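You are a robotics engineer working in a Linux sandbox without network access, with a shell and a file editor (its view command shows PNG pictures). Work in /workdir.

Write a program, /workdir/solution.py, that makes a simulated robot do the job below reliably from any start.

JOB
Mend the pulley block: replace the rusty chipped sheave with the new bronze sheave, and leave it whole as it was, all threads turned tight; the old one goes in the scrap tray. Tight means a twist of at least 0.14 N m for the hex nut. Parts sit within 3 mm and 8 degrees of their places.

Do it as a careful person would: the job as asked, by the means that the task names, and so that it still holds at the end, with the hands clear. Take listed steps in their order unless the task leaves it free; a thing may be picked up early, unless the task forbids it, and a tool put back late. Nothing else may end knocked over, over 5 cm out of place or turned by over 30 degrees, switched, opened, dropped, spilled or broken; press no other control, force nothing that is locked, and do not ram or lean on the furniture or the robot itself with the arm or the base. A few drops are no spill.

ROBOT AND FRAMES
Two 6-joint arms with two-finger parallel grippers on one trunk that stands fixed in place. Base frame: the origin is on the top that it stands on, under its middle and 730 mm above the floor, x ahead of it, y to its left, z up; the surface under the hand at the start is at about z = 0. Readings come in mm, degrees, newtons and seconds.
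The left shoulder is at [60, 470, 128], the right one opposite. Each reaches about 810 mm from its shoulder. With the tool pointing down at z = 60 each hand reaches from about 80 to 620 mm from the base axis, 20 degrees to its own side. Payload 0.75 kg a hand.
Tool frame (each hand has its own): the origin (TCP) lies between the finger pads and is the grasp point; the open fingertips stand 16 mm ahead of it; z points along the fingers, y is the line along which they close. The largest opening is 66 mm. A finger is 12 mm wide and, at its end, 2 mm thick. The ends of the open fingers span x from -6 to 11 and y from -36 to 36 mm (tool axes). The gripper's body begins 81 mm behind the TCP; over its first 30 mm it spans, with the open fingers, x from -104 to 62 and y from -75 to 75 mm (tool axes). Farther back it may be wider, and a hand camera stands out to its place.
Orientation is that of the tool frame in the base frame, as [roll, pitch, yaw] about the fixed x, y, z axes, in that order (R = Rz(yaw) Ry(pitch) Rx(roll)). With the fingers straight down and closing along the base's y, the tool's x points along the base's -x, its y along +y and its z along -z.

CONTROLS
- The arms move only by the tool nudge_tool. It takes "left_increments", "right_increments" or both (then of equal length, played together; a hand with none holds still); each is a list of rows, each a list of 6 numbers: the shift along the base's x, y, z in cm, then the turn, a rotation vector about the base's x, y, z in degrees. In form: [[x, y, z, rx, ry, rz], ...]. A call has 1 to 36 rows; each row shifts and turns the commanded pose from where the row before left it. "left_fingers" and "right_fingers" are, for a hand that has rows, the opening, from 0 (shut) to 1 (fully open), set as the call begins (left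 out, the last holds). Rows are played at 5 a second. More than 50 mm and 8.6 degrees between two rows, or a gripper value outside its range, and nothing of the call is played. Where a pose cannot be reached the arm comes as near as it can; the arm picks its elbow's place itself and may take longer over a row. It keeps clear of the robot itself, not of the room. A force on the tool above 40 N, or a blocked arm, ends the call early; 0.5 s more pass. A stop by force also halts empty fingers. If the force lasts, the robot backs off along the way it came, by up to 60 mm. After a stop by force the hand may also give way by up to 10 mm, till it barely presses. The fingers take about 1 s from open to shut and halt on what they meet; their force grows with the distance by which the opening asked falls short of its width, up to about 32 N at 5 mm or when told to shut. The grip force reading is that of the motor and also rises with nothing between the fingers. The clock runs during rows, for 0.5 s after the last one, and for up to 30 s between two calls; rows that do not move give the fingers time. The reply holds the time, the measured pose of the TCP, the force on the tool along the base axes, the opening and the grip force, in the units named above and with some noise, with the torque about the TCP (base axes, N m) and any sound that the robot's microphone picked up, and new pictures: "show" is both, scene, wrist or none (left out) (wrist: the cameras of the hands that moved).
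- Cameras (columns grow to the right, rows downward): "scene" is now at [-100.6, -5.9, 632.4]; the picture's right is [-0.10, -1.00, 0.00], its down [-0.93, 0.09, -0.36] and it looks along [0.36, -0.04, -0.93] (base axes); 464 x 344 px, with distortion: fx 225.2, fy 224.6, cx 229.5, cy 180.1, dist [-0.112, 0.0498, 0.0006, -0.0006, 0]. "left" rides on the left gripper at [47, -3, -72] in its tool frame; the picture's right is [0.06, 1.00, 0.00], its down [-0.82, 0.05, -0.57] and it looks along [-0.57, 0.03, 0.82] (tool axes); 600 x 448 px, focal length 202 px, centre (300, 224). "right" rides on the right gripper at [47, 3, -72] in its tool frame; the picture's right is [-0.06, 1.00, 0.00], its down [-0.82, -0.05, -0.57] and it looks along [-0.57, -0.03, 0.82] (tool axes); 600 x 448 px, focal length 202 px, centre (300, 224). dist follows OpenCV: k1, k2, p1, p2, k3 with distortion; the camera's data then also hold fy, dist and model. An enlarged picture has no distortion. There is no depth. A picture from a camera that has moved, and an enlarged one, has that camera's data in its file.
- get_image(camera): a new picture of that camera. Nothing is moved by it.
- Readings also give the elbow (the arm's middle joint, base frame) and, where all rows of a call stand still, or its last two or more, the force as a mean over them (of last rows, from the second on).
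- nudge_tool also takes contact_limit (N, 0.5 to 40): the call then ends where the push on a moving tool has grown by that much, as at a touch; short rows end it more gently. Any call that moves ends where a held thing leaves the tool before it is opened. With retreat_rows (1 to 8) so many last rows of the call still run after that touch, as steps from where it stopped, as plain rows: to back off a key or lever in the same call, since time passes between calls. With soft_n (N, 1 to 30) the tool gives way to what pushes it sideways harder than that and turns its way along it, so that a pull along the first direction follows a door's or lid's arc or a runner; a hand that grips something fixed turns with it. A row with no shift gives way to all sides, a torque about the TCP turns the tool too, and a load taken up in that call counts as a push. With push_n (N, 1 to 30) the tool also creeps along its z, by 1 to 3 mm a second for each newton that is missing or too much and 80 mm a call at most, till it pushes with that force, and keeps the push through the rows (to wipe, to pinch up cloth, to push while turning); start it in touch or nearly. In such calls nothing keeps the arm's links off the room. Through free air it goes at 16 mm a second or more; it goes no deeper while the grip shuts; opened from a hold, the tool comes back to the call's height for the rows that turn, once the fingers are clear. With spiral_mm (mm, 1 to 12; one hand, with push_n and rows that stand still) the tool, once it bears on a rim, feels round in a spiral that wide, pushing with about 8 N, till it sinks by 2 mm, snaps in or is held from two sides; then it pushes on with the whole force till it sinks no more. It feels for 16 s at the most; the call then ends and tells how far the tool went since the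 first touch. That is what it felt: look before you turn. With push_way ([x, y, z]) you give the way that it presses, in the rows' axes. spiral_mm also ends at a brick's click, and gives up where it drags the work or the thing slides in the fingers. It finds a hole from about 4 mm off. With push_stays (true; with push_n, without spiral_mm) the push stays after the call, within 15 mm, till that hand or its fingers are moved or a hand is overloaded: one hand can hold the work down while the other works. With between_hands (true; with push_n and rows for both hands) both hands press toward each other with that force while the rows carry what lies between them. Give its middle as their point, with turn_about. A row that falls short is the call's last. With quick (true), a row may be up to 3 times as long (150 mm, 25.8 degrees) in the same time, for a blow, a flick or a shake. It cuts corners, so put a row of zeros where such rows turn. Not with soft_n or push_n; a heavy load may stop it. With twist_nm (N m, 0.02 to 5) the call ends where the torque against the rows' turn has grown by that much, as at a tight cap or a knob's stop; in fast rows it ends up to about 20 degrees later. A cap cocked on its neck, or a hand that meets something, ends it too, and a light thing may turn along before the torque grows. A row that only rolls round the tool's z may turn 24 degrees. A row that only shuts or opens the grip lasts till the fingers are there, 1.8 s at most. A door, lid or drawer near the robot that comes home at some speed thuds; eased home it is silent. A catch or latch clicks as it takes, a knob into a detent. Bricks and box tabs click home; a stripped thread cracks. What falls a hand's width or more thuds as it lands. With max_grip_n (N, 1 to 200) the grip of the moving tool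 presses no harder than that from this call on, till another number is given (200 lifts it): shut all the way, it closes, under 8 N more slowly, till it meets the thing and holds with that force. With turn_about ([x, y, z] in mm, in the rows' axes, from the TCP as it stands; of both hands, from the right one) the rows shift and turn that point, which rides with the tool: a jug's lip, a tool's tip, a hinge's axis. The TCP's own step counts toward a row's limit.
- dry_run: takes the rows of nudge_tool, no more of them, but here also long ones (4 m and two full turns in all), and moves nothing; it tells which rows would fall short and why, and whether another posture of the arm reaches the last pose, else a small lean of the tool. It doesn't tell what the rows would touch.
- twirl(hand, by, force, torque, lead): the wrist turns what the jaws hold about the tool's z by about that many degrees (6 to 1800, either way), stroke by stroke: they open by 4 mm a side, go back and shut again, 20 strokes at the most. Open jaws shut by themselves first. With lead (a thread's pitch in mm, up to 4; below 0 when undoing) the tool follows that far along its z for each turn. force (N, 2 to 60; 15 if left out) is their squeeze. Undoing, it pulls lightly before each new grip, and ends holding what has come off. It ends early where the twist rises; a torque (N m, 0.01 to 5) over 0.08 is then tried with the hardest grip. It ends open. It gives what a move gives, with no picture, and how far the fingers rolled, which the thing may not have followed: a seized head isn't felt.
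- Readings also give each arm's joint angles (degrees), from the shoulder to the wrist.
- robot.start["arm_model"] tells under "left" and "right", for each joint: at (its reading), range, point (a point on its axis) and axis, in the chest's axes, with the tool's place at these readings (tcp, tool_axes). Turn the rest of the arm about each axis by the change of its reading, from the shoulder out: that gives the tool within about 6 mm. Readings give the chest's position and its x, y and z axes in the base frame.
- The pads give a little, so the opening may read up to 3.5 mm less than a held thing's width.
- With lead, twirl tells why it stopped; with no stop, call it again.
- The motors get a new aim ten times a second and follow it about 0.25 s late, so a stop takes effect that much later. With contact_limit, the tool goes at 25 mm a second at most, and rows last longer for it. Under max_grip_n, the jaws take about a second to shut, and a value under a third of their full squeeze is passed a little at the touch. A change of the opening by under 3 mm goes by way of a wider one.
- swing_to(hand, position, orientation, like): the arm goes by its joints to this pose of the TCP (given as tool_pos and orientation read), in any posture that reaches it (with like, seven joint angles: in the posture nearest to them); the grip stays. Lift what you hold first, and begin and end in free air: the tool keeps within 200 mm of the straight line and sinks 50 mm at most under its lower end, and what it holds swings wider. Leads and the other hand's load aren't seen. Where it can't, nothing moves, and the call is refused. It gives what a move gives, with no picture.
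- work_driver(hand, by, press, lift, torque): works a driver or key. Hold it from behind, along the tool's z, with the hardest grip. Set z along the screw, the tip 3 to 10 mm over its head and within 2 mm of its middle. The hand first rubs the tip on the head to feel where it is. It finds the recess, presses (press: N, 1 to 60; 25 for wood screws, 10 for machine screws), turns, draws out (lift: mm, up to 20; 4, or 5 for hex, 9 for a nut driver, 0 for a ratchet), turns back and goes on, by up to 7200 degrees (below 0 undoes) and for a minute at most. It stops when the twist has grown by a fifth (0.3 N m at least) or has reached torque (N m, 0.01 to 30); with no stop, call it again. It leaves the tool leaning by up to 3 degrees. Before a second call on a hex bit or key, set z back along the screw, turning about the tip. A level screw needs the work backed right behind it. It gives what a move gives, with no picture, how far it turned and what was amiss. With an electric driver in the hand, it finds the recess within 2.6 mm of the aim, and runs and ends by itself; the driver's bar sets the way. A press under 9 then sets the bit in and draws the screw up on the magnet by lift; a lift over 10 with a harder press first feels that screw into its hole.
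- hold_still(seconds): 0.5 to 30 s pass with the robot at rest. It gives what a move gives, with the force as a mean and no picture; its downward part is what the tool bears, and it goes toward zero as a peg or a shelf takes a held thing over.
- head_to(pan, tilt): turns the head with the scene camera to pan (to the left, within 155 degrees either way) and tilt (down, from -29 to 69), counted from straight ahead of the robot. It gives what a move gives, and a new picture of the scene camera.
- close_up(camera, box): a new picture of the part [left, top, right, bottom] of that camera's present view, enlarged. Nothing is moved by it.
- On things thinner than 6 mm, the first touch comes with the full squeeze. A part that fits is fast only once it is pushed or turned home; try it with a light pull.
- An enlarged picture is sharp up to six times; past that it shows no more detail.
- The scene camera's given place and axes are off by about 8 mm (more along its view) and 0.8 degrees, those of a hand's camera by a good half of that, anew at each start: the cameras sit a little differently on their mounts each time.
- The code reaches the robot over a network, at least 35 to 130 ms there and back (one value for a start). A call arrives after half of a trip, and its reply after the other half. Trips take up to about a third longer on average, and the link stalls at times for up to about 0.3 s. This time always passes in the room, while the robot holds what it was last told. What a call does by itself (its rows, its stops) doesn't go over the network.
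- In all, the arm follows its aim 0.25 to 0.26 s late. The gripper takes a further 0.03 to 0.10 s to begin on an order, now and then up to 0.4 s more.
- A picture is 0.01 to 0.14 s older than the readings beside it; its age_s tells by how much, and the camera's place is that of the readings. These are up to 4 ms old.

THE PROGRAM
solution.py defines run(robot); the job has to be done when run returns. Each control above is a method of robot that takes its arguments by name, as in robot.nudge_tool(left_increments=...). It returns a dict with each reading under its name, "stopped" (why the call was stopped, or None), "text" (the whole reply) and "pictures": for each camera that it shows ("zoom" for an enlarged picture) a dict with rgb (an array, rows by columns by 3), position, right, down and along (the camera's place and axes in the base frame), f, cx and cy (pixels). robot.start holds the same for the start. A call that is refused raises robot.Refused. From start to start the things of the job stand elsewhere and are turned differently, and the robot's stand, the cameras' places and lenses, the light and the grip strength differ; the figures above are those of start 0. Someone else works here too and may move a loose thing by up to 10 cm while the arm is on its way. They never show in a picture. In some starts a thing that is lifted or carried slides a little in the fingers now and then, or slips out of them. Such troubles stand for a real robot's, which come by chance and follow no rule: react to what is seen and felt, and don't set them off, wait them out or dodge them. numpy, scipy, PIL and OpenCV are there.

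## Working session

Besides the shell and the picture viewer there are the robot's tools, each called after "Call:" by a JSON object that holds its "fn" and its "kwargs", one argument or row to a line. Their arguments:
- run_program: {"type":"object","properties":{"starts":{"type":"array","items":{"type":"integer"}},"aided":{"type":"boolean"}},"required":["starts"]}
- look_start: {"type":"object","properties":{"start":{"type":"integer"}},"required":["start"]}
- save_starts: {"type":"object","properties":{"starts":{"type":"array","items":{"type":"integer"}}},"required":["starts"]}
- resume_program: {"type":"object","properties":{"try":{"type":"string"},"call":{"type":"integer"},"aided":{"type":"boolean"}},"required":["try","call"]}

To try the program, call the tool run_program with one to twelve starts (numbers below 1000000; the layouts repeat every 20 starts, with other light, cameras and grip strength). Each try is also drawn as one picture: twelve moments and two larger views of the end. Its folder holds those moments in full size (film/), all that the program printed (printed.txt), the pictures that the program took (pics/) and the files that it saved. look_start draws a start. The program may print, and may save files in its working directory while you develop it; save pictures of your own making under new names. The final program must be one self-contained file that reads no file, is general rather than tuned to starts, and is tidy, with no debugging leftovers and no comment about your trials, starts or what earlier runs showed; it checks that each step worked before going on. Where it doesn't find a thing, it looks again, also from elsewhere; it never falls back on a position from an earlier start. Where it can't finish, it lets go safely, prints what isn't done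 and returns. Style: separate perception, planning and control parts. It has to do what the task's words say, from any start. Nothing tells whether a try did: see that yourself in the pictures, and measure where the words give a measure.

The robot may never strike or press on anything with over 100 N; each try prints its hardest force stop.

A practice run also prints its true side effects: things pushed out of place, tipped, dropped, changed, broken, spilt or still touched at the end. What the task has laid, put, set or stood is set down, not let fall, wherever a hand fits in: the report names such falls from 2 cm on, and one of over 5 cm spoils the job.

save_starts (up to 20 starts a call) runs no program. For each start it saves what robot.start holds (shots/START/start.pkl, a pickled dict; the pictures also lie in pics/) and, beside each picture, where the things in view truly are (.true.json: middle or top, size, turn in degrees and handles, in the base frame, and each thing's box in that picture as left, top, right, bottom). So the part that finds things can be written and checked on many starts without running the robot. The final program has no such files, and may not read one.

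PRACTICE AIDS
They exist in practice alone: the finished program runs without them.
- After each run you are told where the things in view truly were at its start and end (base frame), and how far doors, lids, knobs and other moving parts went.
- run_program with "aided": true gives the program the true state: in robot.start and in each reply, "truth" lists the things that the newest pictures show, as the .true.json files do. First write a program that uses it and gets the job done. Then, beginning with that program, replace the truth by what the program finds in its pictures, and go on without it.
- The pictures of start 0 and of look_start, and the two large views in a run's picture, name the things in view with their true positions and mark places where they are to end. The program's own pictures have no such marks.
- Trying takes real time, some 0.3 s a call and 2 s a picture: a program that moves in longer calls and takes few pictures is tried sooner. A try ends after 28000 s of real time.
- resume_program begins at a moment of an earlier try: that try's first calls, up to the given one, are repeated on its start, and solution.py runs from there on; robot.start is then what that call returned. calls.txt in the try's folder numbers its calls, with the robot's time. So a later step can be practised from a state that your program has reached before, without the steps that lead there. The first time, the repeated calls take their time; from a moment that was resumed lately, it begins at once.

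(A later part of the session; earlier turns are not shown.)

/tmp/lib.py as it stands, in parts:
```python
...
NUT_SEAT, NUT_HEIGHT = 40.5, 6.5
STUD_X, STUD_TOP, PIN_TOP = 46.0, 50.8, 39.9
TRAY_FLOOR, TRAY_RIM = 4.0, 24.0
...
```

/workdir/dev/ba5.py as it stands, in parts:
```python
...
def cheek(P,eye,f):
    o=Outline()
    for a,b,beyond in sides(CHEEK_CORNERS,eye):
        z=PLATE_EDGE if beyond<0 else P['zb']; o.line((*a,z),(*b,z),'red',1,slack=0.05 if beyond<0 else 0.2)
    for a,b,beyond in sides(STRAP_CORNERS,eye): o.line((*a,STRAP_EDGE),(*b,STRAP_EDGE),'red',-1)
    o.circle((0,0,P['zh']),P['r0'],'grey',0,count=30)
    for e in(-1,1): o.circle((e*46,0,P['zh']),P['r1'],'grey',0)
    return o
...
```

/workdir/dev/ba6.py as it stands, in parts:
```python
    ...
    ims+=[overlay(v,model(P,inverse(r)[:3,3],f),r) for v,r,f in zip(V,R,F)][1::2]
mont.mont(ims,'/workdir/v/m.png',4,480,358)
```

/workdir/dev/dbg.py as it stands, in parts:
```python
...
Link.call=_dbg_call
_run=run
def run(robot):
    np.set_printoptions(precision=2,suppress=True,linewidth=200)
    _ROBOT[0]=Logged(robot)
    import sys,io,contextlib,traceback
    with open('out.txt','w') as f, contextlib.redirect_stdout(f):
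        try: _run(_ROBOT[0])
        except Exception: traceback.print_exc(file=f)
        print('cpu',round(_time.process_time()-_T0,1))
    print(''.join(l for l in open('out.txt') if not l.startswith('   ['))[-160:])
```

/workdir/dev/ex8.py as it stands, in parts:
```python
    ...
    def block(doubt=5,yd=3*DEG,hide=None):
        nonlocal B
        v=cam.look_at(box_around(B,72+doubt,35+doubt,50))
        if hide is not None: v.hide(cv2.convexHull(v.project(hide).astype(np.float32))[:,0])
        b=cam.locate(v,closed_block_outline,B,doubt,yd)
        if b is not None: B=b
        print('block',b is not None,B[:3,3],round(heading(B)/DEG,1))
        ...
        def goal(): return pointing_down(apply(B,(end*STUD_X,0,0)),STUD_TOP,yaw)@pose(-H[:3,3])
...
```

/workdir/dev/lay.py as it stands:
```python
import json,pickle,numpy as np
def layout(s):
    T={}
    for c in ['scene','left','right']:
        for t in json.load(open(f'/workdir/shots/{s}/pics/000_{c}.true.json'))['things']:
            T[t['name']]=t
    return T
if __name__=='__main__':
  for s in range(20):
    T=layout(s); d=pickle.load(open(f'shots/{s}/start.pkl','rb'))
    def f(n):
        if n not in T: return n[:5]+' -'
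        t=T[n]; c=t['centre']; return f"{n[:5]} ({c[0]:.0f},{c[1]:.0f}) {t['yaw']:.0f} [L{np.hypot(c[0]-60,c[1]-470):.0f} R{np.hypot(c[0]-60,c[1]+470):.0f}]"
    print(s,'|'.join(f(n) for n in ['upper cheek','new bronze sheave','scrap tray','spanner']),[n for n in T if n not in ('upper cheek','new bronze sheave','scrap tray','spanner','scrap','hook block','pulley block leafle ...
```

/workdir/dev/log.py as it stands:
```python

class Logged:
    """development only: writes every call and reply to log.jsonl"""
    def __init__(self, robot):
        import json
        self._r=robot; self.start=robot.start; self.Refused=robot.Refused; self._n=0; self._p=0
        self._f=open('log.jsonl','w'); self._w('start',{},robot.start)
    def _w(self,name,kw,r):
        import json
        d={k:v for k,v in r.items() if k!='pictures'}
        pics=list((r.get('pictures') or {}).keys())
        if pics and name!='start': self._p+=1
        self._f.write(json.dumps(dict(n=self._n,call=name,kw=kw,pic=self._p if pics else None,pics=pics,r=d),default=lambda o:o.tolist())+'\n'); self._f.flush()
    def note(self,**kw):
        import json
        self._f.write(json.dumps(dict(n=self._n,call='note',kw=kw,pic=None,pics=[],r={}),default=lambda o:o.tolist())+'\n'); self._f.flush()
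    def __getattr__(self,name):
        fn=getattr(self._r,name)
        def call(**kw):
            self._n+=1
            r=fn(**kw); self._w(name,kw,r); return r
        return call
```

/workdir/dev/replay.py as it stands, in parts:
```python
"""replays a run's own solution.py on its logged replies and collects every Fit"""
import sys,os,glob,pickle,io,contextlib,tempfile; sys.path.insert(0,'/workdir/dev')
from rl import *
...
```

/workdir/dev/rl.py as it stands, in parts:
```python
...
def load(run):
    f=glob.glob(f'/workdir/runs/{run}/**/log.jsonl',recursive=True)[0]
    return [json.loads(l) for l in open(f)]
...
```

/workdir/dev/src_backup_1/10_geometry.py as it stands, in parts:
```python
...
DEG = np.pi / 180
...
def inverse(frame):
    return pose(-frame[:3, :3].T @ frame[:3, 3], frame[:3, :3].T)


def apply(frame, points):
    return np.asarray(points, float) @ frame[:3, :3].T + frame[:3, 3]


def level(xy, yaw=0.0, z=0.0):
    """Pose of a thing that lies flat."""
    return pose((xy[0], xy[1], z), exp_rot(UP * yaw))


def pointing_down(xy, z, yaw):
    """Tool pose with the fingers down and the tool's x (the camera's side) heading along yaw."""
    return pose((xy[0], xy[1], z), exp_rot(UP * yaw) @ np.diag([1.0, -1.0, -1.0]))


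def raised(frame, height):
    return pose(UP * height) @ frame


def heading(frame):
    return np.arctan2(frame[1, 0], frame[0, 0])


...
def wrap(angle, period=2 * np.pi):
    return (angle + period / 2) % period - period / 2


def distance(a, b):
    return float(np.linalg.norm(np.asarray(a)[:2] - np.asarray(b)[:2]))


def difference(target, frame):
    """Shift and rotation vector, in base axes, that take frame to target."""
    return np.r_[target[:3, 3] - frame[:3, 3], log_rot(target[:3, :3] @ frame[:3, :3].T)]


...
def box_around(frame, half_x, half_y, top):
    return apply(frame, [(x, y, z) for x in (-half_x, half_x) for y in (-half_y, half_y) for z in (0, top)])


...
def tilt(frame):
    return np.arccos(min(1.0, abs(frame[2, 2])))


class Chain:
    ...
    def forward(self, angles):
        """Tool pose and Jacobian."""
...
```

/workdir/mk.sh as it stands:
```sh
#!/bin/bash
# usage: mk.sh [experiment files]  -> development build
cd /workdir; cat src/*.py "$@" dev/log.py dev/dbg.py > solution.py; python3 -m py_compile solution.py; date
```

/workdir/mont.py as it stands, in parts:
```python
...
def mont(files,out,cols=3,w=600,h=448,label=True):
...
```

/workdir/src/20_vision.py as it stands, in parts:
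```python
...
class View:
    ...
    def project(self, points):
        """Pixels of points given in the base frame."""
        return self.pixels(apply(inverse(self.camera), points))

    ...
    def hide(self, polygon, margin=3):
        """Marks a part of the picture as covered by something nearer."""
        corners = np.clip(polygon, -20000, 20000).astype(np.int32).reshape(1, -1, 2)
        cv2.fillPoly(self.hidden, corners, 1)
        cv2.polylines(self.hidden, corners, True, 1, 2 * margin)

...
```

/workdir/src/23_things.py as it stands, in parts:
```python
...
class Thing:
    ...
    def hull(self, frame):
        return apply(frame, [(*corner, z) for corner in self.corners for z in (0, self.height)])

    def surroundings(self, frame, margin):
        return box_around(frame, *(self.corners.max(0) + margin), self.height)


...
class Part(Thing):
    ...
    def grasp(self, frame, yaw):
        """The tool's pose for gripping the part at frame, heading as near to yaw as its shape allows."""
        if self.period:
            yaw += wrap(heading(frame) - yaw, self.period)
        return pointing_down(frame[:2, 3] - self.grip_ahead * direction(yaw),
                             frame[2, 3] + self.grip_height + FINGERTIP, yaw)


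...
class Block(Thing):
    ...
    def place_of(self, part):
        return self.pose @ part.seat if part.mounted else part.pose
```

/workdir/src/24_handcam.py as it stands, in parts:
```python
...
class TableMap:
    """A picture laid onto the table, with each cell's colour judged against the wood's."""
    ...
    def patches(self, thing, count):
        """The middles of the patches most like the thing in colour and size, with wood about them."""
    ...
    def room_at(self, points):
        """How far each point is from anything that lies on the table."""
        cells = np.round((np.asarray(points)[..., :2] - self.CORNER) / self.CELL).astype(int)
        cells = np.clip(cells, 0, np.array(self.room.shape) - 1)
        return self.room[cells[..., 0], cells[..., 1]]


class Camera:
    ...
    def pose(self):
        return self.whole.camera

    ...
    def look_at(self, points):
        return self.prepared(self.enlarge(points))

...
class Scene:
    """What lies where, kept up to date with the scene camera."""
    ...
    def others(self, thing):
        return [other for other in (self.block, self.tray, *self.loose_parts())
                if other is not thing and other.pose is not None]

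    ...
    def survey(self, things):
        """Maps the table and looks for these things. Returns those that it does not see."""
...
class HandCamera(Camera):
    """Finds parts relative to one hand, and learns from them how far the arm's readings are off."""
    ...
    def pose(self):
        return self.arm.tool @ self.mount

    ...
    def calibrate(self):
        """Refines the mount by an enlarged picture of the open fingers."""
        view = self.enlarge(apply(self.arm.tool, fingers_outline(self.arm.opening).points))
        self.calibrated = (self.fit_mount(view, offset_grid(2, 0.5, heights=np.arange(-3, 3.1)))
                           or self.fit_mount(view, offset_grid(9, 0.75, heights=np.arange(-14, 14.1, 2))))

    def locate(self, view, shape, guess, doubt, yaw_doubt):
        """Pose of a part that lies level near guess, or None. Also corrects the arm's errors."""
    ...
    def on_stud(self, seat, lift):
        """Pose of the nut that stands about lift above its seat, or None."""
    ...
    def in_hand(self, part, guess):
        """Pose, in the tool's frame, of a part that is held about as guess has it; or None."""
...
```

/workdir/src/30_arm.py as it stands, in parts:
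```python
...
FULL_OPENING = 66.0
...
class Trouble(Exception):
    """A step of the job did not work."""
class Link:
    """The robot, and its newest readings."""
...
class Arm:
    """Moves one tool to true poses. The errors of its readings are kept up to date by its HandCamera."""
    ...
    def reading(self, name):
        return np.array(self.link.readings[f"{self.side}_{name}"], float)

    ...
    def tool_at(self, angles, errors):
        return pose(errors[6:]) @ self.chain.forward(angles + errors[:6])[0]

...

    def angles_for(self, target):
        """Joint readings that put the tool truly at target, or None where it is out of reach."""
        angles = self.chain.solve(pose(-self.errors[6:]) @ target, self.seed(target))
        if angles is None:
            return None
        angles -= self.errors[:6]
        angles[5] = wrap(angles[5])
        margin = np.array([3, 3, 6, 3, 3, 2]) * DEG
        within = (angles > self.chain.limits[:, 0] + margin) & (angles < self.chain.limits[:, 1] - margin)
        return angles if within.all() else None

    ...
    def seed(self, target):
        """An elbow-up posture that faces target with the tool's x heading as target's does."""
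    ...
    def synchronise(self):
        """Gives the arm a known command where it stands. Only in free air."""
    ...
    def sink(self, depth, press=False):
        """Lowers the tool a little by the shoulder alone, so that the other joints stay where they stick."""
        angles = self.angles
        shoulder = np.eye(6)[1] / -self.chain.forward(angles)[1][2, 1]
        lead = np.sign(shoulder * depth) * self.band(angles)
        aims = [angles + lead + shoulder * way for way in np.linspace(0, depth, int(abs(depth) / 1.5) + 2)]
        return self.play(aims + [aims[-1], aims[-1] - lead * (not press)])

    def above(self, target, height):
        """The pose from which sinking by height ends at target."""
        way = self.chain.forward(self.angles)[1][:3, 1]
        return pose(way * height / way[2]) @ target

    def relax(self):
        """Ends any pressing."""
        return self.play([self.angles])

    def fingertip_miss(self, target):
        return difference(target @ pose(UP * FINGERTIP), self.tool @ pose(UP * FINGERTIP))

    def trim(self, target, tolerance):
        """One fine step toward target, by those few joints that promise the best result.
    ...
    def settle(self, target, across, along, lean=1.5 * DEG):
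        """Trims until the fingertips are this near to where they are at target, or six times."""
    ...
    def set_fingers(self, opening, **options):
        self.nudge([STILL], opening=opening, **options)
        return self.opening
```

```bash
cd /workdir; cat > src/27_planning.py <<'E'


# ======================================================================================
# Planning: which hand, which heading, which way, and where to lay things down
# ======================================================================================

MAST = np.zeros(2)  # the foot of the scene camera's mast
LOOK_HEIGHT = 88.0  # of the tool, for a first look from above; the fingers clear everything there
CARRY_LOW, CARRY_HIGH = 40.0, STUD_TOP + 13  # of a carried part's underside: over the table, and over the block
ROLL_LIMIT = 166 * DEG


def spare_reach(arm, places):
    """How much farther than to the farthest of these places the arm could work."""
    return min(arm.spare_reach(pointing_down(place, LOOK_HEIGHT, 0.0)) for place in places)


def nearest_hand(hands, places):
    return max(hands, key=lambda hand: spare_reach(hand.arm, places))


def crowding(arm, angles):
    """How far the gripper's long side comes too near to the mast or to the arm's own shoulder."""
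    back = apply(arm.chain.forward(angles)[0], (-80, 0, -95))
    return max(0.0, 56 - distance(back, MAST), 105 - distance(back, arm.chain.shoulder))


def handiest(arm, options, tool_for, roll=0.0):
    """The option whose tool pose leaves the gripper room and the last joint nearest to roll."""
    def cost(option):
        angles = arm.angles_for(tool_for(option))
        if angles is None:
            return np.inf
        return abs(angles[5] - roll) + crowding(arm, angles) + 10 * (abs(angles[5]) > ROLL_LIMIT - 10 * DEG)
    return min(options, key=cost)


def roll_range(arm, target):
    """The widest range over which the last joint can turn with the tool at target."""
    angles = arm.angles_for(pointing_down(target[:3, 3], target[2, 3], heading_for(arm, target[:3, 3], 0.0)))
    rolls = np.linspace(-ROLL_LIMIT, ROLL_LIMIT, 67)
    crowded = np.array([angles is not None and crowding(arm, np.r_[angles[:5], roll]) > 0 for roll in rolls])
    ends = np.flatnonzero(np.r_[True, crowded, True])
    widest = np.diff(ends).argmax()
    return rolls[ends[widest]], rolls[ends[widest + 1] - 2]


def heading_for(arm, place, roll):
    """The tool's heading at this place when the last joint is at roll."""
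    angles = arm.seed(pointing_down(place, 0.0, 0.0))
    return heading(arm.tool_at(np.r_[angles[:5], roll], arm.errors))


def within_reach(arm, target):
    """Target, drawn in toward the shoulder if the arm would be nearly stretched."""
    outward = target[:2, 3] - arm.chain.shoulder[:2]
    return level(outward / np.linalg.norm(outward) * min(0.0, arm.spare_reach(target) - 6)) @ target


def carry_height(part, place, block):
    """How high the part's underside must be at this place."""
    x, y, _ = apply(inverse(block.pose), (*place[:2], 0))
    return np.interp(np.hypot(max(0.0, abs(x) - STUD_X), y) - part.radius, (30, 60), (CARRY_HIGH, CARRY_LOW))


def route(arm, end):
    """Points on the tool's way to end: straight, but round the mast and the shoulder, and within reach."""
    start = arm.tool[:3, 3]
    points = np.linspace(start, end, int(distance(start, end) / 15) + 2)
    for post, berth in (MAST, 150.0), (arm.chain.shoulder[:2], 250.0):
        berths = np.min([distance(tip, post) + np.linalg.norm(points - tip, axis=1) / 2 for tip in (start, end)], axis=0)
        outward = points[:, :2] - post
        spread = np.maximum(1.0, np.minimum(berth, berths) / np.linalg.norm(outward, axis=1))
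        points[:, :2] = post + outward * spread[:, None]
    return points


def free_spot(scene, part, near, yaw, arms):
    """A pose on the bare table, close to near and handy for these arms, to lay the part down at."""
    spots = TableMap.CELLS[::4, ::4].reshape(-1, 2)
    footprint = spots[:, None] + apply(level((0, 0), yaw), [(0, 0, 0), *part.holes])[:, :2]
    room = scene.table.room_at(footprint)
    for other in scene.others(part):
        beyond = np.abs((footprint - other.pose[:2, 3]) @ other.pose[:2, :2]) - other.corners.max(0)
        room = np.minimum(room, np.linalg.norm(np.maximum(beyond, 0), axis=-1))
    margin = room.min(1) - part.corners[:, 1].max()
    shortfall = np.maximum(0, 45 - margin) + 5 * np.maximum(0, 28 - margin)
    shortfall += 3 * np.maximum(0, 160 - np.linalg.norm(spots - MAST, axis=1)) + np.maximum(0, 100 - spots[:, 0])
    for arm in arms:
        reach = np.linalg.norm(spots - arm.chain.shoulder[:2], axis=1)
        shortfall += np.maximum(0, reach - 500) / 5 + 4 * np.maximum(0, reach - 555) + np.maximum(0, 300 - reach)
    return level(spots[np.argmin(np.linalg.norm(spots - near[:2], axis=1) + 10 * shortfall)], yaw)
E
cat > src/40_hand.py <<'E'

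class Hand:
    """An arm with its camera: takes parts, lays them down, fits them on the block and turns nuts."""

    TIGHT = 0.25  # N m as read, of which up to 0.06 is the wrist's own friction

    def __init__(self, link, side, block):
        self.arm = Arm(link, side)
        self.camera = HandCamera(link, self.arm)
        self.block = block
        self.held, self.grip = None, None  # a part, and its pose in the tool's frame
        self.rest = np.array([300.0, np.sign(self.arm.chain.shoulder[1]) * 390, 220.0])

    # -- moving and looking --

    def move(self, target, step=35.0, **options):
        if not self.arm.move(target, step, **options) or np.linalg.norm(difference(target, self.arm.tool)[:3]) > 25:
            raise Trouble(f"the {self.arm.side} arm was stopped on its way")

    def travel(self, target, **options):
        """Goes to target over everything on the table; with a part, no higher than is needed."""
        points = route(self.arm, target[:3, 3])
        if self.held:
            points[:, 2] = [self.grip[2, 3] + carry_height(self.held, point, self.block) for point in points]
        self.move(target, 25.0 if self.held else 40.0, via=points, **options)

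    def rise(self, height, step=12.0):
        """Goes straight up until the tool is at this height."""
        tool = self.arm.tool
        if tool[2, 3] < height - 2:
            self.move(within_reach(self.arm, raised(tool, height - tool[2, 3])), step, free=False)

    def park(self):
        """Takes the empty hand out of the other's way and out of the scene camera's view."""
        if distance(self.arm.tool[:3, 3], self.rest) > 40:
            self.rise(LOOK_HEIGHT - 8)
            roll = np.clip(self.arm.angles[5], -160 * DEG, 160 * DEG)
            self.travel(pointing_down(self.rest, self.rest[2], heading_for(self.arm, self.rest, roll)))

    def sees(self, thing, shape, region, doubt, yaw_doubt):
        """Looks for the thing near its known pose, past whatever is held, and updates that pose."""
        view = self.camera.look_at(region)
        if self.held and shape is not nearest_stud_outline:
            view.hide(cv2.convexHull(view.project(self.held.hull(self.arm.tool @ self.grip)).astype(np.float32))[:, 0])
        found = self.camera.locate(view, shape, thing.pose, doubt, min(yaw_doubt, thing.period / 2))
        if found is not None:
            thing.pose = found
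        return found is not None

    def look(self, thing, doubt=4.0):
        for span in doubt, doubt + 15:
            yaw_doubt = min(15 * DEG, span * DEG) if thing.radius > 20 else np.pi
            if self.sees(thing, thing.outline, thing.surroundings(thing.pose, span + 4), span, yaw_doubt):
                return
        raise Trouble(f"the {thing.name} is not where it was")

    def approach(self, part, yaw):
        """Brings the empty hand from its rest to above the part, and finds the part with its own camera."""
        thing = self.block if part.mounted else part
        target = within_reach(self.arm, pointing_down(self.block.place_of(part)[:3, 3], LOOK_HEIGHT, yaw))
        angles = self.arm.angles_for(target)
        if angles is not None and abs(angles[5] - self.arm.command[5]) > 90 * DEG:
            self.arm.roll(angles[5] - self.arm.command[5])
        self.travel(target, opening=FULL_OPENING)
        expected, doubt = thing.pose, 18.0 if self.camera.calibrated else 35.0
        if not self.camera.calibrated:
            self.camera.calibrate()
        self.look(thing, doubt)
        thing.pose = self.arm.shift_frame(expected[:2, 3] - thing.pose[:2, 3]) @ thing.pose

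    def hover(self, part, yaw):
        """Goes from above the part to just over it, and looks again."""
        target = raised(part.grasp(self.block.place_of(part), yaw), part.height + 7 - part.grip_height * (not part.mounted))
        self.move(target, 12.0, via=[(*target[:2, 3], max(target[2, 3], LOOK_HEIGHT - 8))], opening=part.opening)
        self.look(self.block if part.mounted else part)

    def straddle(self, part, yaw):
        """Lowers the open fingers to either side of the part."""
        target = part.grasp(self.block.place_of(part), yaw)
        self.arm.settle(raised(target, self.arm.tool[2, 3] - target[2, 3]), (part.opening - part.width) / 4, 4.0, 3 * DEG)
        self.move(target, 5.0)
        self.look(self.block if part.mounted else part)
        self.arm.settle(part.grasp(self.block.place_of(part), yaw), part.grip_play, 0.8)

    # -- taking and laying down --

    def shut_on(self, part):
        if abs(self.arm.set_fingers(0) - part.width) > 3.2:
            self.arm.set_fingers(max(part.opening, self.arm.opening + 8))
            raise Trouble(f"the fingers did not shut on the {part.name}")

    def hold(self, part, place):
        """Notes that the part at place is now in the fingers, which have centred it and squared it up."""
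        tool = self.arm.tool
        reversed_ = len(part.turns_on_seat) == 1 and abs(wrap(heading(place) - heading(tool))) > np.pi / 2
        self.grip = inverse(tool) @ level(place[:3, 3], heading(tool) + np.pi * reversed_, place[2, 3])
        self.grip[1, 3] = 0.0
        self.held, self.arm.load = part, part.weight

    def check_grip(self):
        """Measures how the part sits in the fingers."""
        if abs(self.arm.opening - self.held.width) > 5:
            raise Trouble(f"the {self.held.name} has slipped")
        grip = self.camera.in_hand(self.held, self.grip)
        if grip is None:
            raise Trouble(f"the {self.held.name} has shifted in the fingers")
        self.grip = grip

    def take(self, part):
        """Lifts a part off the table or off the block."""
        place = self.block.place_of(part)
        turns = (0.0, np.pi) if part.mounted else np.arange(0, 2 * np.pi, 30 * DEG)
        turn = handiest(self.arm, turns, lambda turn: part.grasp(place, heading(place) + turn))
        yaw = heading(part.grasp(place, heading(place) + turn))
        self.approach(part, yaw)
        self.hover(part, yaw)
        self.straddle(part, yaw)
        self.shut_on(part)
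        part.pose = self.block.place_of(part)
        self.hold(part, part.pose)
        self.rise(self.grip[2, 3] + carry_height(part, part.pose[:3, 3], self.block), 4.0 if part.mounted else 10.0)
        if part.mounted and (self.arm.tool @ self.grip)[2, 3] < STUD_TOP + 4:
            raise Trouble(f"the {part.name} does not come off")
        part.mounted = False
        self.check_grip()

    def let_go(self):
        """Opens the fingers where the part now rests, and leaves it."""
        part, place = self.held, self.arm.tool @ self.grip
        self.held, self.arm.load = None, 0.0
        part.pose = level(place[:3, 3], heading(place))
        self.arm.relax()
        self.arm.set_fingers(part.width + 12)
        self.rise(LOOK_HEIGHT - 8)

    def set_down(self, place):
        """Lowers the held part onto the surface at place, until it bears on it, and lets go."""
        self.move(raised(place, 5.0) @ inverse(self.grip), 10.0)
        for _ in range(4):
            height = self.arm.tool[2, 3]
            depth = max(0.0, (self.arm.tool @ self.grip)[2, 3] - place[2, 3]) + 4.5
            self.arm.sink(depth)
            if height - self.arm.tool[2, 3] < depth - 2.5:
                break
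        self.let_go()

    def carry(self, place):
        """Carries the held part to above place."""
        height = carry_height(self.held, place[:3, 3], self.block) - place[2, 3]
        self.travel(within_reach(self.arm, raised(place, height) @ inverse(self.grip)))
        self.check_grip()

    def lay_down(self, spot):
        if self.held.period < np.pi:
            spot = level(spot[:3, 3], heading_for(self.arm, spot[:3, 3], np.clip(self.arm.angles[5], -2.5, 2.5)))
        self.carry(spot)
        self.set_down(spot)

    def lay_in(self, tray):
        def place(turn):
            return tray.pose @ level((0, 0), turn, TRAY_FLOOR)

        turn = handiest(self.arm, np.arange(45, 360, 90) * DEG, lambda turn: place(turn) @ inverse(self.grip),
                        self.arm.angles[5])
        self.carry(place(turn))
        self.look(tray, 25.0)
        self.carry(place(turn))
        self.look(tray)
        self.set_down(place(turn))

    # -- fitting parts on the block --

    def tool_over_seat(self, turn, height):
        """The tool's pose that holds the part level over its seat, its underside at this height."""
        return self.block.pose @ level(self.held.seat[:3, 3], turn, height) @ inverse(self.grip)

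    def look_past_held(self):
        """Refreshes the block's pose with the part over it. The cheek hides all but the stud under its hole."""
        if not isinstance(self.held, Cheek):
            self.look(self.block)
            return
        end = np.sign(apply(inverse(self.block.pose), self.camera.pose[:3, 3])[0])
        stud = self.block.pose @ pose((end * STUD_X, 0, STUD_TOP))
        self.sees(self.block, nearest_stud_outline, box_around(stud, 8, 8, 0), 2.0, 0.0)

    def look_from_beside(self, turn):
        """Finds the block from a place where the held cheek does not hide it."""
        over = self.tool_over_seat(turn, CARRY_HIGH)
        self.travel(max((over @ pose((-22, y, 0)) for y in (-66, 66)),
                        key=lambda tool: min(self.arm.spare_reach(tool), distance(tool[:3, 3], MAST) - 120)))
        self.check_grip()
        self.look(self.block, 15.0)

    def line_up(self, turn):
        """Holds the part a few mm over the posts with its holes in line with them. Returns the gap."""
        part, arm = self.held, self.arm
        if isinstance(part, Cheek):
            self.look_from_beside(turn)
            self.move(within_reach(arm, self.tool_over_seat(turn, CARRY_HIGH)), 15.0)
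        else:
            self.carry(self.block.pose @ level(part.seat[:3, 3], turn))
            self.look(self.block, 15.0)
        target = arm.above(self.tool_over_seat(turn, part.entry), 4.5)
        self.move(target, 5.0, via=[(*target[:2, 3], arm.tool[2, 3] - 3)])
        tolerance = np.r_[0.3, 0.3, 1.5, 1.2 * DEG, 1.2 * DEG, (0.4 if len(part.holes) > 1 else 2.0) * DEG]
        for trims in range(11):
            self.look_past_held()
            entry = self.tool_over_seat(turn, part.entry)
            gap = arm.tool[2, 3] - entry[2, 3]
            misses = apply(arm.above(entry, gap) @ self.grip, part.holes) - apply(arm.tool @ self.grip, part.holes)
            if np.linalg.norm(misses[:, :2], axis=1).max() < 0.5 + 0.05 * trims and gap < 7.5 and tilt(arm.tool @ self.grip) < 2 * DEG:
                return gap
            arm.trim(arm.above(entry, np.clip(gap, 3.5, 5.0)), tolerance)
        raise Trouble(f"the {part.name} could not be lined up")

    def start_on_posts(self, roll=0.0):
        """Puts the held part over the tips of its posts. Returns its turn on the seat."""
        part = self.held
        turn = handiest(self.arm, part.turns_on_seat, lambda turn: self.tool_over_seat(turn, part.entry), roll)
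        for _ in range(4):
            self.arm.sink(self.line_up(turn) + 5.5, press=True)
            print("entered", part.entry - (self.arm.tool @ self.grip)[2, 3])
            if (self.arm.tool @ self.grip)[2, 3] < part.entry - 1.5:
                return turn
            self.rise(self.grip[2, 3] + CARRY_HIGH, 5.0)
        raise Trouble(f"the {part.name} does not go on")

    def slide_on(self):
        """Slides the held sheave or cheek down to its seat and lets go."""
        part, turn = self.held, self.start_on_posts()
        for _ in range(3):
            self.arm.move(self.tool_over_seat(turn, part.seat[2, 3] - 2), 2.5, free=False)
            print("slid", (self.arm.tool @ self.grip)[2, 3] - part.seat[2, 3])
            if (self.arm.tool @ self.grip)[2, 3] < part.seat[2, 3] + 2:
                part.mounted = True
                return self.let_go()
            self.arm.load = 0.0
        raise Trouble(f"the {part.name} sticks above its seat")

    # -- turning nuts --

    def measure_nut(self, nut):
        """Sees how high the mounted nut stands. Returns the heading of its corners."""
        found = self.camera.on_stud(self.block.place_of(nut), nut.lift)
        if found is None:
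            raise Trouble(f"the {nut.name} is not seen on its stud")
        print("lift", nut.lift, found[2, 3] - NUT_SEAT)
        nut.lift = float(np.clip(found[2, 3] - NUT_SEAT, 0.0, nut.THREAD))
        nut.seat = level(nut.seat[:3, 3], heading(found) - heading(self.block.pose), NUT_SEAT)

    def reach_for_nut(self, nut, sense):
        """Puts the open fingers round a mounted nut, with the wrist ready to turn in this sense."""
        place = self.block.place_of(nut)
        low, high = roll_range(self.arm, nut.grasp(place, 0.0))
        yaw = heading_for(self.arm, place[:3, 3], (low if sense > 0 else high) + sense * 36 * DEG)
        self.approach(nut, yaw)
        self.hover(nut, yaw)
        self.measure_nut(nut)
        self.straddle(nut, yaw)

    def stroke(self, nut, end, step=23.5 * DEG, **options):
        """Turns the gripped nut until the wrist is at end, following the thread. Tells whether it got there."""
        start, height, lift = self.arm.angles[5], nut.grip_height, nut.lift
        nut.lift = min(nut.THREAD, lift - (end - start) / (2 * np.pi) * nut.PITCH)
        done = self.arm.roll(end - self.arm.command[5], nut.grip_height - height, step, **options)
        nut.lift = min(nut.THREAD, lift - (self.arm.angles[5] - start) / (2 * np.pi) * nut.PITCH)
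        print("stroke", done, round(nut.lift, 2), self.arm.tool[2, 3].round(1), round(self.arm.angles[5] / DEG, 1), round(self.arm.twist, 3), self.arm.opening)
        return done

    def regrip(self, nut, end, recentre):
        """Opens, turns the wrist by whole flats toward end and shuts on the nut again."""
        arm = self.arm
        arm.set_fingers(22)
        arm.roll(np.trunc((end - arm.command[5]) / nut.period) * nut.period)
        if recentre:
            self.look(self.block)
            self.measure_nut(nut)
            target = nut.grasp(self.block.place_of(nut), heading(arm.tool))
            miss = arm.fingertip_miss(target)
            print("recentre", miss[:3], miss[3:] / DEG)
            if np.hypot(*miss[:2]) > 1.3 or abs(miss[2]) > 1.3:
                arm.set_fingers(nut.opening)
                arm.settle(pointing_down(target[:3, 3], target[2, 3], heading(arm.tool)), 0.7, 0.9, 2 * DEG)
        self.shut_on(nut)

    def unscrew(self, nut):
        """Turns a nut off its stud and lifts it."""
        arm = self.arm
        self.reach_for_nut(nut, -1)
        low, high = roll_range(arm, arm.tool)
        self.shut_on(nut)
        nut.tight = False
        self.stroke(nut, arm.command[5] - 12 * DEG, 3 * DEG)
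        remaining = (nut.THREAD - nut.lift) / nut.PITCH * 2 * np.pi + 240 * DEG
        for count in range(30):
            end = max(low, arm.command[5] - remaining)
            remaining -= arm.command[5] - end
            if not self.stroke(nut, end):
                raise Trouble(f"the {nut.name} does not turn")
            if remaining < 10 * DEG:
                break
            self.regrip(nut, high, count % 3 == 0)
        nut.pose = raised(self.block.place_of(nut), nut.THREAD)
        self.hold(nut, nut.pose)
        height = arm.tool[2, 3]
        self.rise(height + 15, 3.0)
        if arm.tool[2, 3] < height + 9:
            raise Trouble(f"the {nut.name} does not come off")
        nut.mounted = False
        self.check_grip()

    def start_nut(self):
        """Sets the held nut on its stud and gives it its first turn."""
        nut = self.held
        self.start_on_posts(-100 * DEG)
        nut.mounted, nut.lift, self.held = True, nut.THREAD, None
        self.stroke(nut, roll_range(self.arm, self.arm.tool)[1], 15 * DEG, twist_nm=0.14)
        self.arm.relax()

    def run_down(self, nut):
        """Turns the gripped nut down its thread until it bears on the cheek."""
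        arm = self.arm
        low, high = roll_range(arm, arm.tool)
        for count in range(40):
            if arm.command[5] > high - 15 * DEG:
                self.regrip(nut, low, count % 3 == 0 or nut.lift < 2.5)
            free_run = (nut.lift - 0.7) / nut.PITCH * 2 * np.pi
            if free_run > 20 * DEG:
                done = self.stroke(nut, min(high, arm.command[5] + free_run), twist_nm=0.14)
            else:
                done = self.stroke(nut, high, 4 * DEG, twist_nm=0.11)
            if not done or arm.twist > 0.13:
                arm.relax()
                if nut.lift < 1.5:
                    return
        raise Trouble(f"the {nut.name} does not run down")

    def tighten(self, nut):
        """Turns the seated nut in small steps, bearing down so that the block stays put, until the twist is enough."""
        arm = self.arm
        low, high = roll_range(arm, arm.tool)
        self.regrip(nut, low if arm.command[5] > high - 60 * DEG else arm.command[5], True)
        arm.sink(8.0, press=True)
        for _ in range(20):
            arm.roll(1.5 * DEG)
            print("tighten", round(arm.command[5] / DEG, 1), round(arm.angles[5] / DEG, 1), round(arm.twist, 3), arm.opening, arm.reading("wrist_force"), arm.tool[2, 3].round(1))
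            if arm.twist >= self.TIGHT:
                nut.tight = True
                break
        arm.relax()
        arm.set_fingers(nut.opening)
        self.rise(LOOK_HEIGHT - 8)
        self.look(self.block)
        self.measure_nut(nut)
        if not nut.tight or nut.lift > 1.5:
            nut.tight = False
            raise Trouble(f"the {nut.name} is not tight")
E
cat > src/50_job.py <<'E'


# ======================================================================================
# The job
# ======================================================================================

class Job:
    """The steps of the repair. Each starts from a fresh look at the table, and is repeated if it fails."""

    ATTEMPTS = 5

    def __init__(self, robot):
        self.link = Link(robot)
        self.scene = Scene(self.link)
        self.block = self.scene.block
        self.hands = [Hand(self.link, side, self.block) for side in ("left", "right")]

    def steps(self):
        scene = self.scene
        return ([(f"take off the {part.name}", self.take_off, part) for part in (*scene.nuts, scene.cheek)]
                + [(f"put the {scene.old.name} in the {scene.tray.name}", self.scrap, scene.old)]
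                + [(f"put on the {part.name}", self.put_on, part) for part in (scene.new, scene.cheek)]
                + [(f"screw the {nut.name} tight", self.screw_on, nut) for nut in scene.nuts])

    def find(self, *things):
        """Finds the block and these things anew; those that the head does not see, with the hands' cameras."""
        for thing in self.scene.survey([self.block] + [thing for thing in things if not getattr(thing, "mounted", False)]):
            raise Trouble(f"the {thing.name} is nowhere to be seen")

    def lay_aside(self, hand, hands):
        """Lays the part in hand on a free spot that is handy for these hands."""
        place = hand.arm.tool @ hand.grip
        hand.lay_down(free_spot(self.scene, hand.held, place[:3, 3], heading(place), [other.arm for other in hands]))

    def fetch(self, part, goal):
        """Gets the part into a hand that reaches goal, if need be by way of the other hand and the table."""
        places = [self.block.place_of(part)[:3, 3], goal[:3, 3]]
        hand = nearest_hand(self.hands, places)
        giver, taker = (nearest_hand(self.hands, [place]) for place in places)
        if spare_reach(hand.arm, places) < 22 and giver is not taker:
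            giver.take(part)
            self.lay_aside(giver, self.hands)
            giver.park()
            self.find(part)
            hand = taker
        hand.take(part)
        return hand

    def take_off(self, part):
        self.find(part)
        if part.mounted:
            hand = nearest_hand(self.hands, [self.block.place_of(part)[:3, 3]])
            hand.unscrew(part) if isinstance(part, Nut) else hand.take(part)
            self.lay_aside(hand, [hand])

    def scrap(self, part):
        tray = self.scene.tray
        self.find(part, tray)
        self.fetch(part, tray.pose).lay_in(tray)

    def put_on(self, part):
        self.find(part)
        if not part.mounted:
            self.fetch(part, self.block.pose).slide_on()

    def screw_on(self, nut):
        self.find(nut)
        seat = self.block.pose @ nut.seat
        if nut.mounted:
            hand = nearest_hand(self.hands, [seat[:3, 3]])
            hand.reach_for_nut(nut, 1)
            hand.shut_on(nut)
        else:
            hand = self.fetch(nut, seat)
            hand.start_nut()
        hand.run_down(nut)
        hand.tighten(nut)

    def clear_hands(self):
        """Lays down whatever is still held, and parks both hands."""
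        for hand in self.hands:
            if hand.held and (hand.held.mounted or hand.arm.opening < 4):
                hand.let_go()
            elif hand.held:
                self.lay_aside(hand, [hand])
            hand.park()

    def attempt(self, name, step, part):
        """Tells whether the step could be done."""
        for _ in range(self.ATTEMPTS):
            try:
                self.clear_hands()
                print("STEP", name, self.link.readings["clock"])
                step(part)
                return True
            except Trouble as trouble:
                print(f"While trying to {name}: {trouble}.")
        return False

    def run(self):
        for hand in self.hands:
            hand.arm.synchronise()
        steps = self.steps()
        while steps and self.attempt(*steps[0]):
            steps.pop(0)
        self.clear_hands()
        print("Not done: " + "; ".join(name for name, _, _ in steps) + "." if steps else "The pulley block is mended.")


def run(robot):
    Job(robot).run()
E
python3 - <<'E'
f='/workdir/src/30_arm.py'
s=open(f).read()
s=s.replace('''    def angles_for(self''','''    def shift_frame(self, shift):
        """Shifts the arm's idea of where it stands, within reason, to agree with the scene camera's. Returns that move."""
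        before = self.errors[6:8].copy()
        self.errors[6:8] = np.clip(before + shift, -35, 35)
        return level(self.errors[6:8] - before)

    def angles_for(self''',1)
open(f,'w').write(s)
f='/workdir/dev/dbg.py'
s=open(f).read()
s=s.replace("_run=run\n",'''_look=Hand.look
def _dbg_look(self,thing,*a,**k):
    p=thing.pose; _look(self,thing,*a,**k); d=difference(thing.pose,p)
    print(f"   [{_ROBOT[0]._n}] look {thing.name} at {np.round(thing.pose[:2,3],1)} {heading(thing.pose)/DEG:.1f} moved {np.round(d[:2],1)} {d[5]/DEG:.1f} tool z {self.arm.tool[2,3]:.1f} tilt {tilt(self.arm.tool)/DEG:.1f}")
Hand.look=_dbg_look
_cg=Hand.check_grip
def _dbg_cg(self):
    g=self.grip; _cg(self); d=difference(self.grip,g)
    print(f"   [{_ROBOT[0]._n}] grip {self.held.name} {np.round(self.grip[:3,3],1)} lean {np.round(self.grip[:2,2]/DEG,1)} changed {np.round(d[:3],1)} {np.round(d[3:]/DEG,1)}")
Hand.check_grip=_dbg_cg
_sv=Scene.survey
def _dbg_sv(self,things):
    r=_sv(self,things)
    print(f"   [{_ROBOT[0]._n}] survey",[(t.name,None if t.pose is None else (*np.round(t.pose[:2,3]).tolist(),round(heading(t.pose)/DEG))) for t in things],'missing',[t.name for t in r])
    return r
Scene.survey=_dbg_sv
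_fs=free_spot
def free_spot(scene,part,*a):
    p=_fs(scene,part,*a); im=cv2.applyColorMap(np.clip(scene.table.room*3,0,255).astype(np.uint8),cv2.COLORMAP_VIRIDIS)
    c=((apply(p,np.c_[part.corners,np.zeros(len(part.corners))])[:,:2]-TableMap.CORNER)/2).astype(np.int32)[:,::-1].copy()
    cv2.polylines(im,[c],True,(0,0,255),2); cv2.imwrite(f"spot_{_ROBOT[0]._n:03d}.jpg",im[::-1,::-1]); return p
_run=run
''')
s=s.replace("""print(''.join(l for l in open('out.txt') if not l.startswith('   ['))[-160:])""","""print(''.join(l for l in open('out.txt') if l.startswith(('While','Not done','The pulley','Trace')) or 'Error' in l)[-400:])""")
open(f,'w').write(s)
E
./mk.sh
cat > dev/t_map.py <<'E'
import sys,pickle,glob; sys.path.insert(0,'/workdir/dev')
exec(''.join(open(f).read() for f in sorted(glob.glob('/workdir/src/*.py'))))
from lay import layout
sys.path.insert(0,'/workdir'); from mont import mont
ims=[]
for s in range(20):
    class R: start=pickle.load(open(f'/workdir/shots/{s}/start.pkl','rb'))
    sc=Scene(Link(R)); v=sc.camera.whole; T=layout(s); out=[]
    for th,n in ((sc.block,'upper cheek'),(sc.new,'new bronze sheave'),(sc.tray,'scrap tray')):
        ps=list(TableMap(v,th.height/2).patches(th,6)); d=[distance(p,T[n]['centre']) for p in ps]
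        out.append(f"{n[:5]} rank {int(np.argmin(d)) if d else None}/{len(d)} d {min(d) if d else -1:.0f}")
    print(s,out)
    m=TableMap(v,0); ims.append(cv2.applyColorMap(np.clip(m.room*3,0,255).astype(np.uint8),cv2.COLORMAP_VIRIDIS)[::-1,::-1].copy())
mont(ims,'/workdir/v/m.png',5,375,255)
E
python3 dev/t_map.py
```

```text
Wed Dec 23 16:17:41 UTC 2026
0 ['upper rank 0/3 d 4', 'new b rank 0/6 d 2', 'scrap rank 0/6 d 4']
1 ['upper rank 0/5 d 9', 'new b rank 0/6 d 11', 'scrap rank 0/6 d 9']
2 ['upper rank 0/5 d 11', 'new b rank 0/6 d 7', 'scrap rank 0/6 d 22']
3 ['upper rank 0/5 d 14', 'new b rank 0/6 d 9', 'scrap rank 0/6 d 13']
4 ['upper rank 0/5 d 3', 'new b rank 0/6 d 8', 'scrap rank 0/6 d 13']
5 ['upper rank 0/5 d 5', 'new b rank 0/6 d 7', 'scrap rank 0/6 d 15']
6 ['upper rank 0/6 d 7', 'new b rank 0/6 d 12', 'scrap rank 0/6 d 15']
7 ['upper rank 0/5 d 2', 'new b rank 0/6 d 4', 'scrap rank 0/6 d 14']
8 ['upper rank 0/6 d 9', 'new b rank 0/6 d 14', 'scrap rank 0/6 d 10']
9 ['upper rank 0/6 d 13', 'new b rank 0/6 d 13', 'scrap rank 0/6 d 7']
10 ['upper rank 0/4 d 5', 'new b rank 0/6 d 2', 'scrap rank 0/6 d 1']
11 ['upper rank 0/5 d 10', 'new b rank 0/6 d 7', 'scrap rank 0/6 d 2']
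12 ['upper rank 0/4 d 16', 'new b rank 0/6 d 14', 'scrap rank 0/6 d 7']
13 ['upper rank 0/6 d 11', 'new b rank 0/6 d 7', 'scrap rank 0/6 d 11']
14 ['upper rank 0/4 d 17', 'new b rank 1/6 d 15', 'scrap rank 0/6 d 26']
15 ['upper rank 0/4 d 9', 'new b rank 0/6 d 11', 'scrap rank 0/6 d 2']
16 ['upper rank 0/5 d 4', 'new b rank 0/6 d 1', 'scrap rank 0/6 d 7']
17 ['upper rank 0/5 d 8', 'new b rank 0/6 d 14', 'scrap rank 0/6 d 14']
18 ['upper rank 0/6 d 6', 'new b rank 0/6 d 5', 'scrap rank 0/6 d 8']
19 ['upper rank 0/5 d 6', 'new b rank 0/6 d 11', 'scrap rank 0/6 d 21']
```

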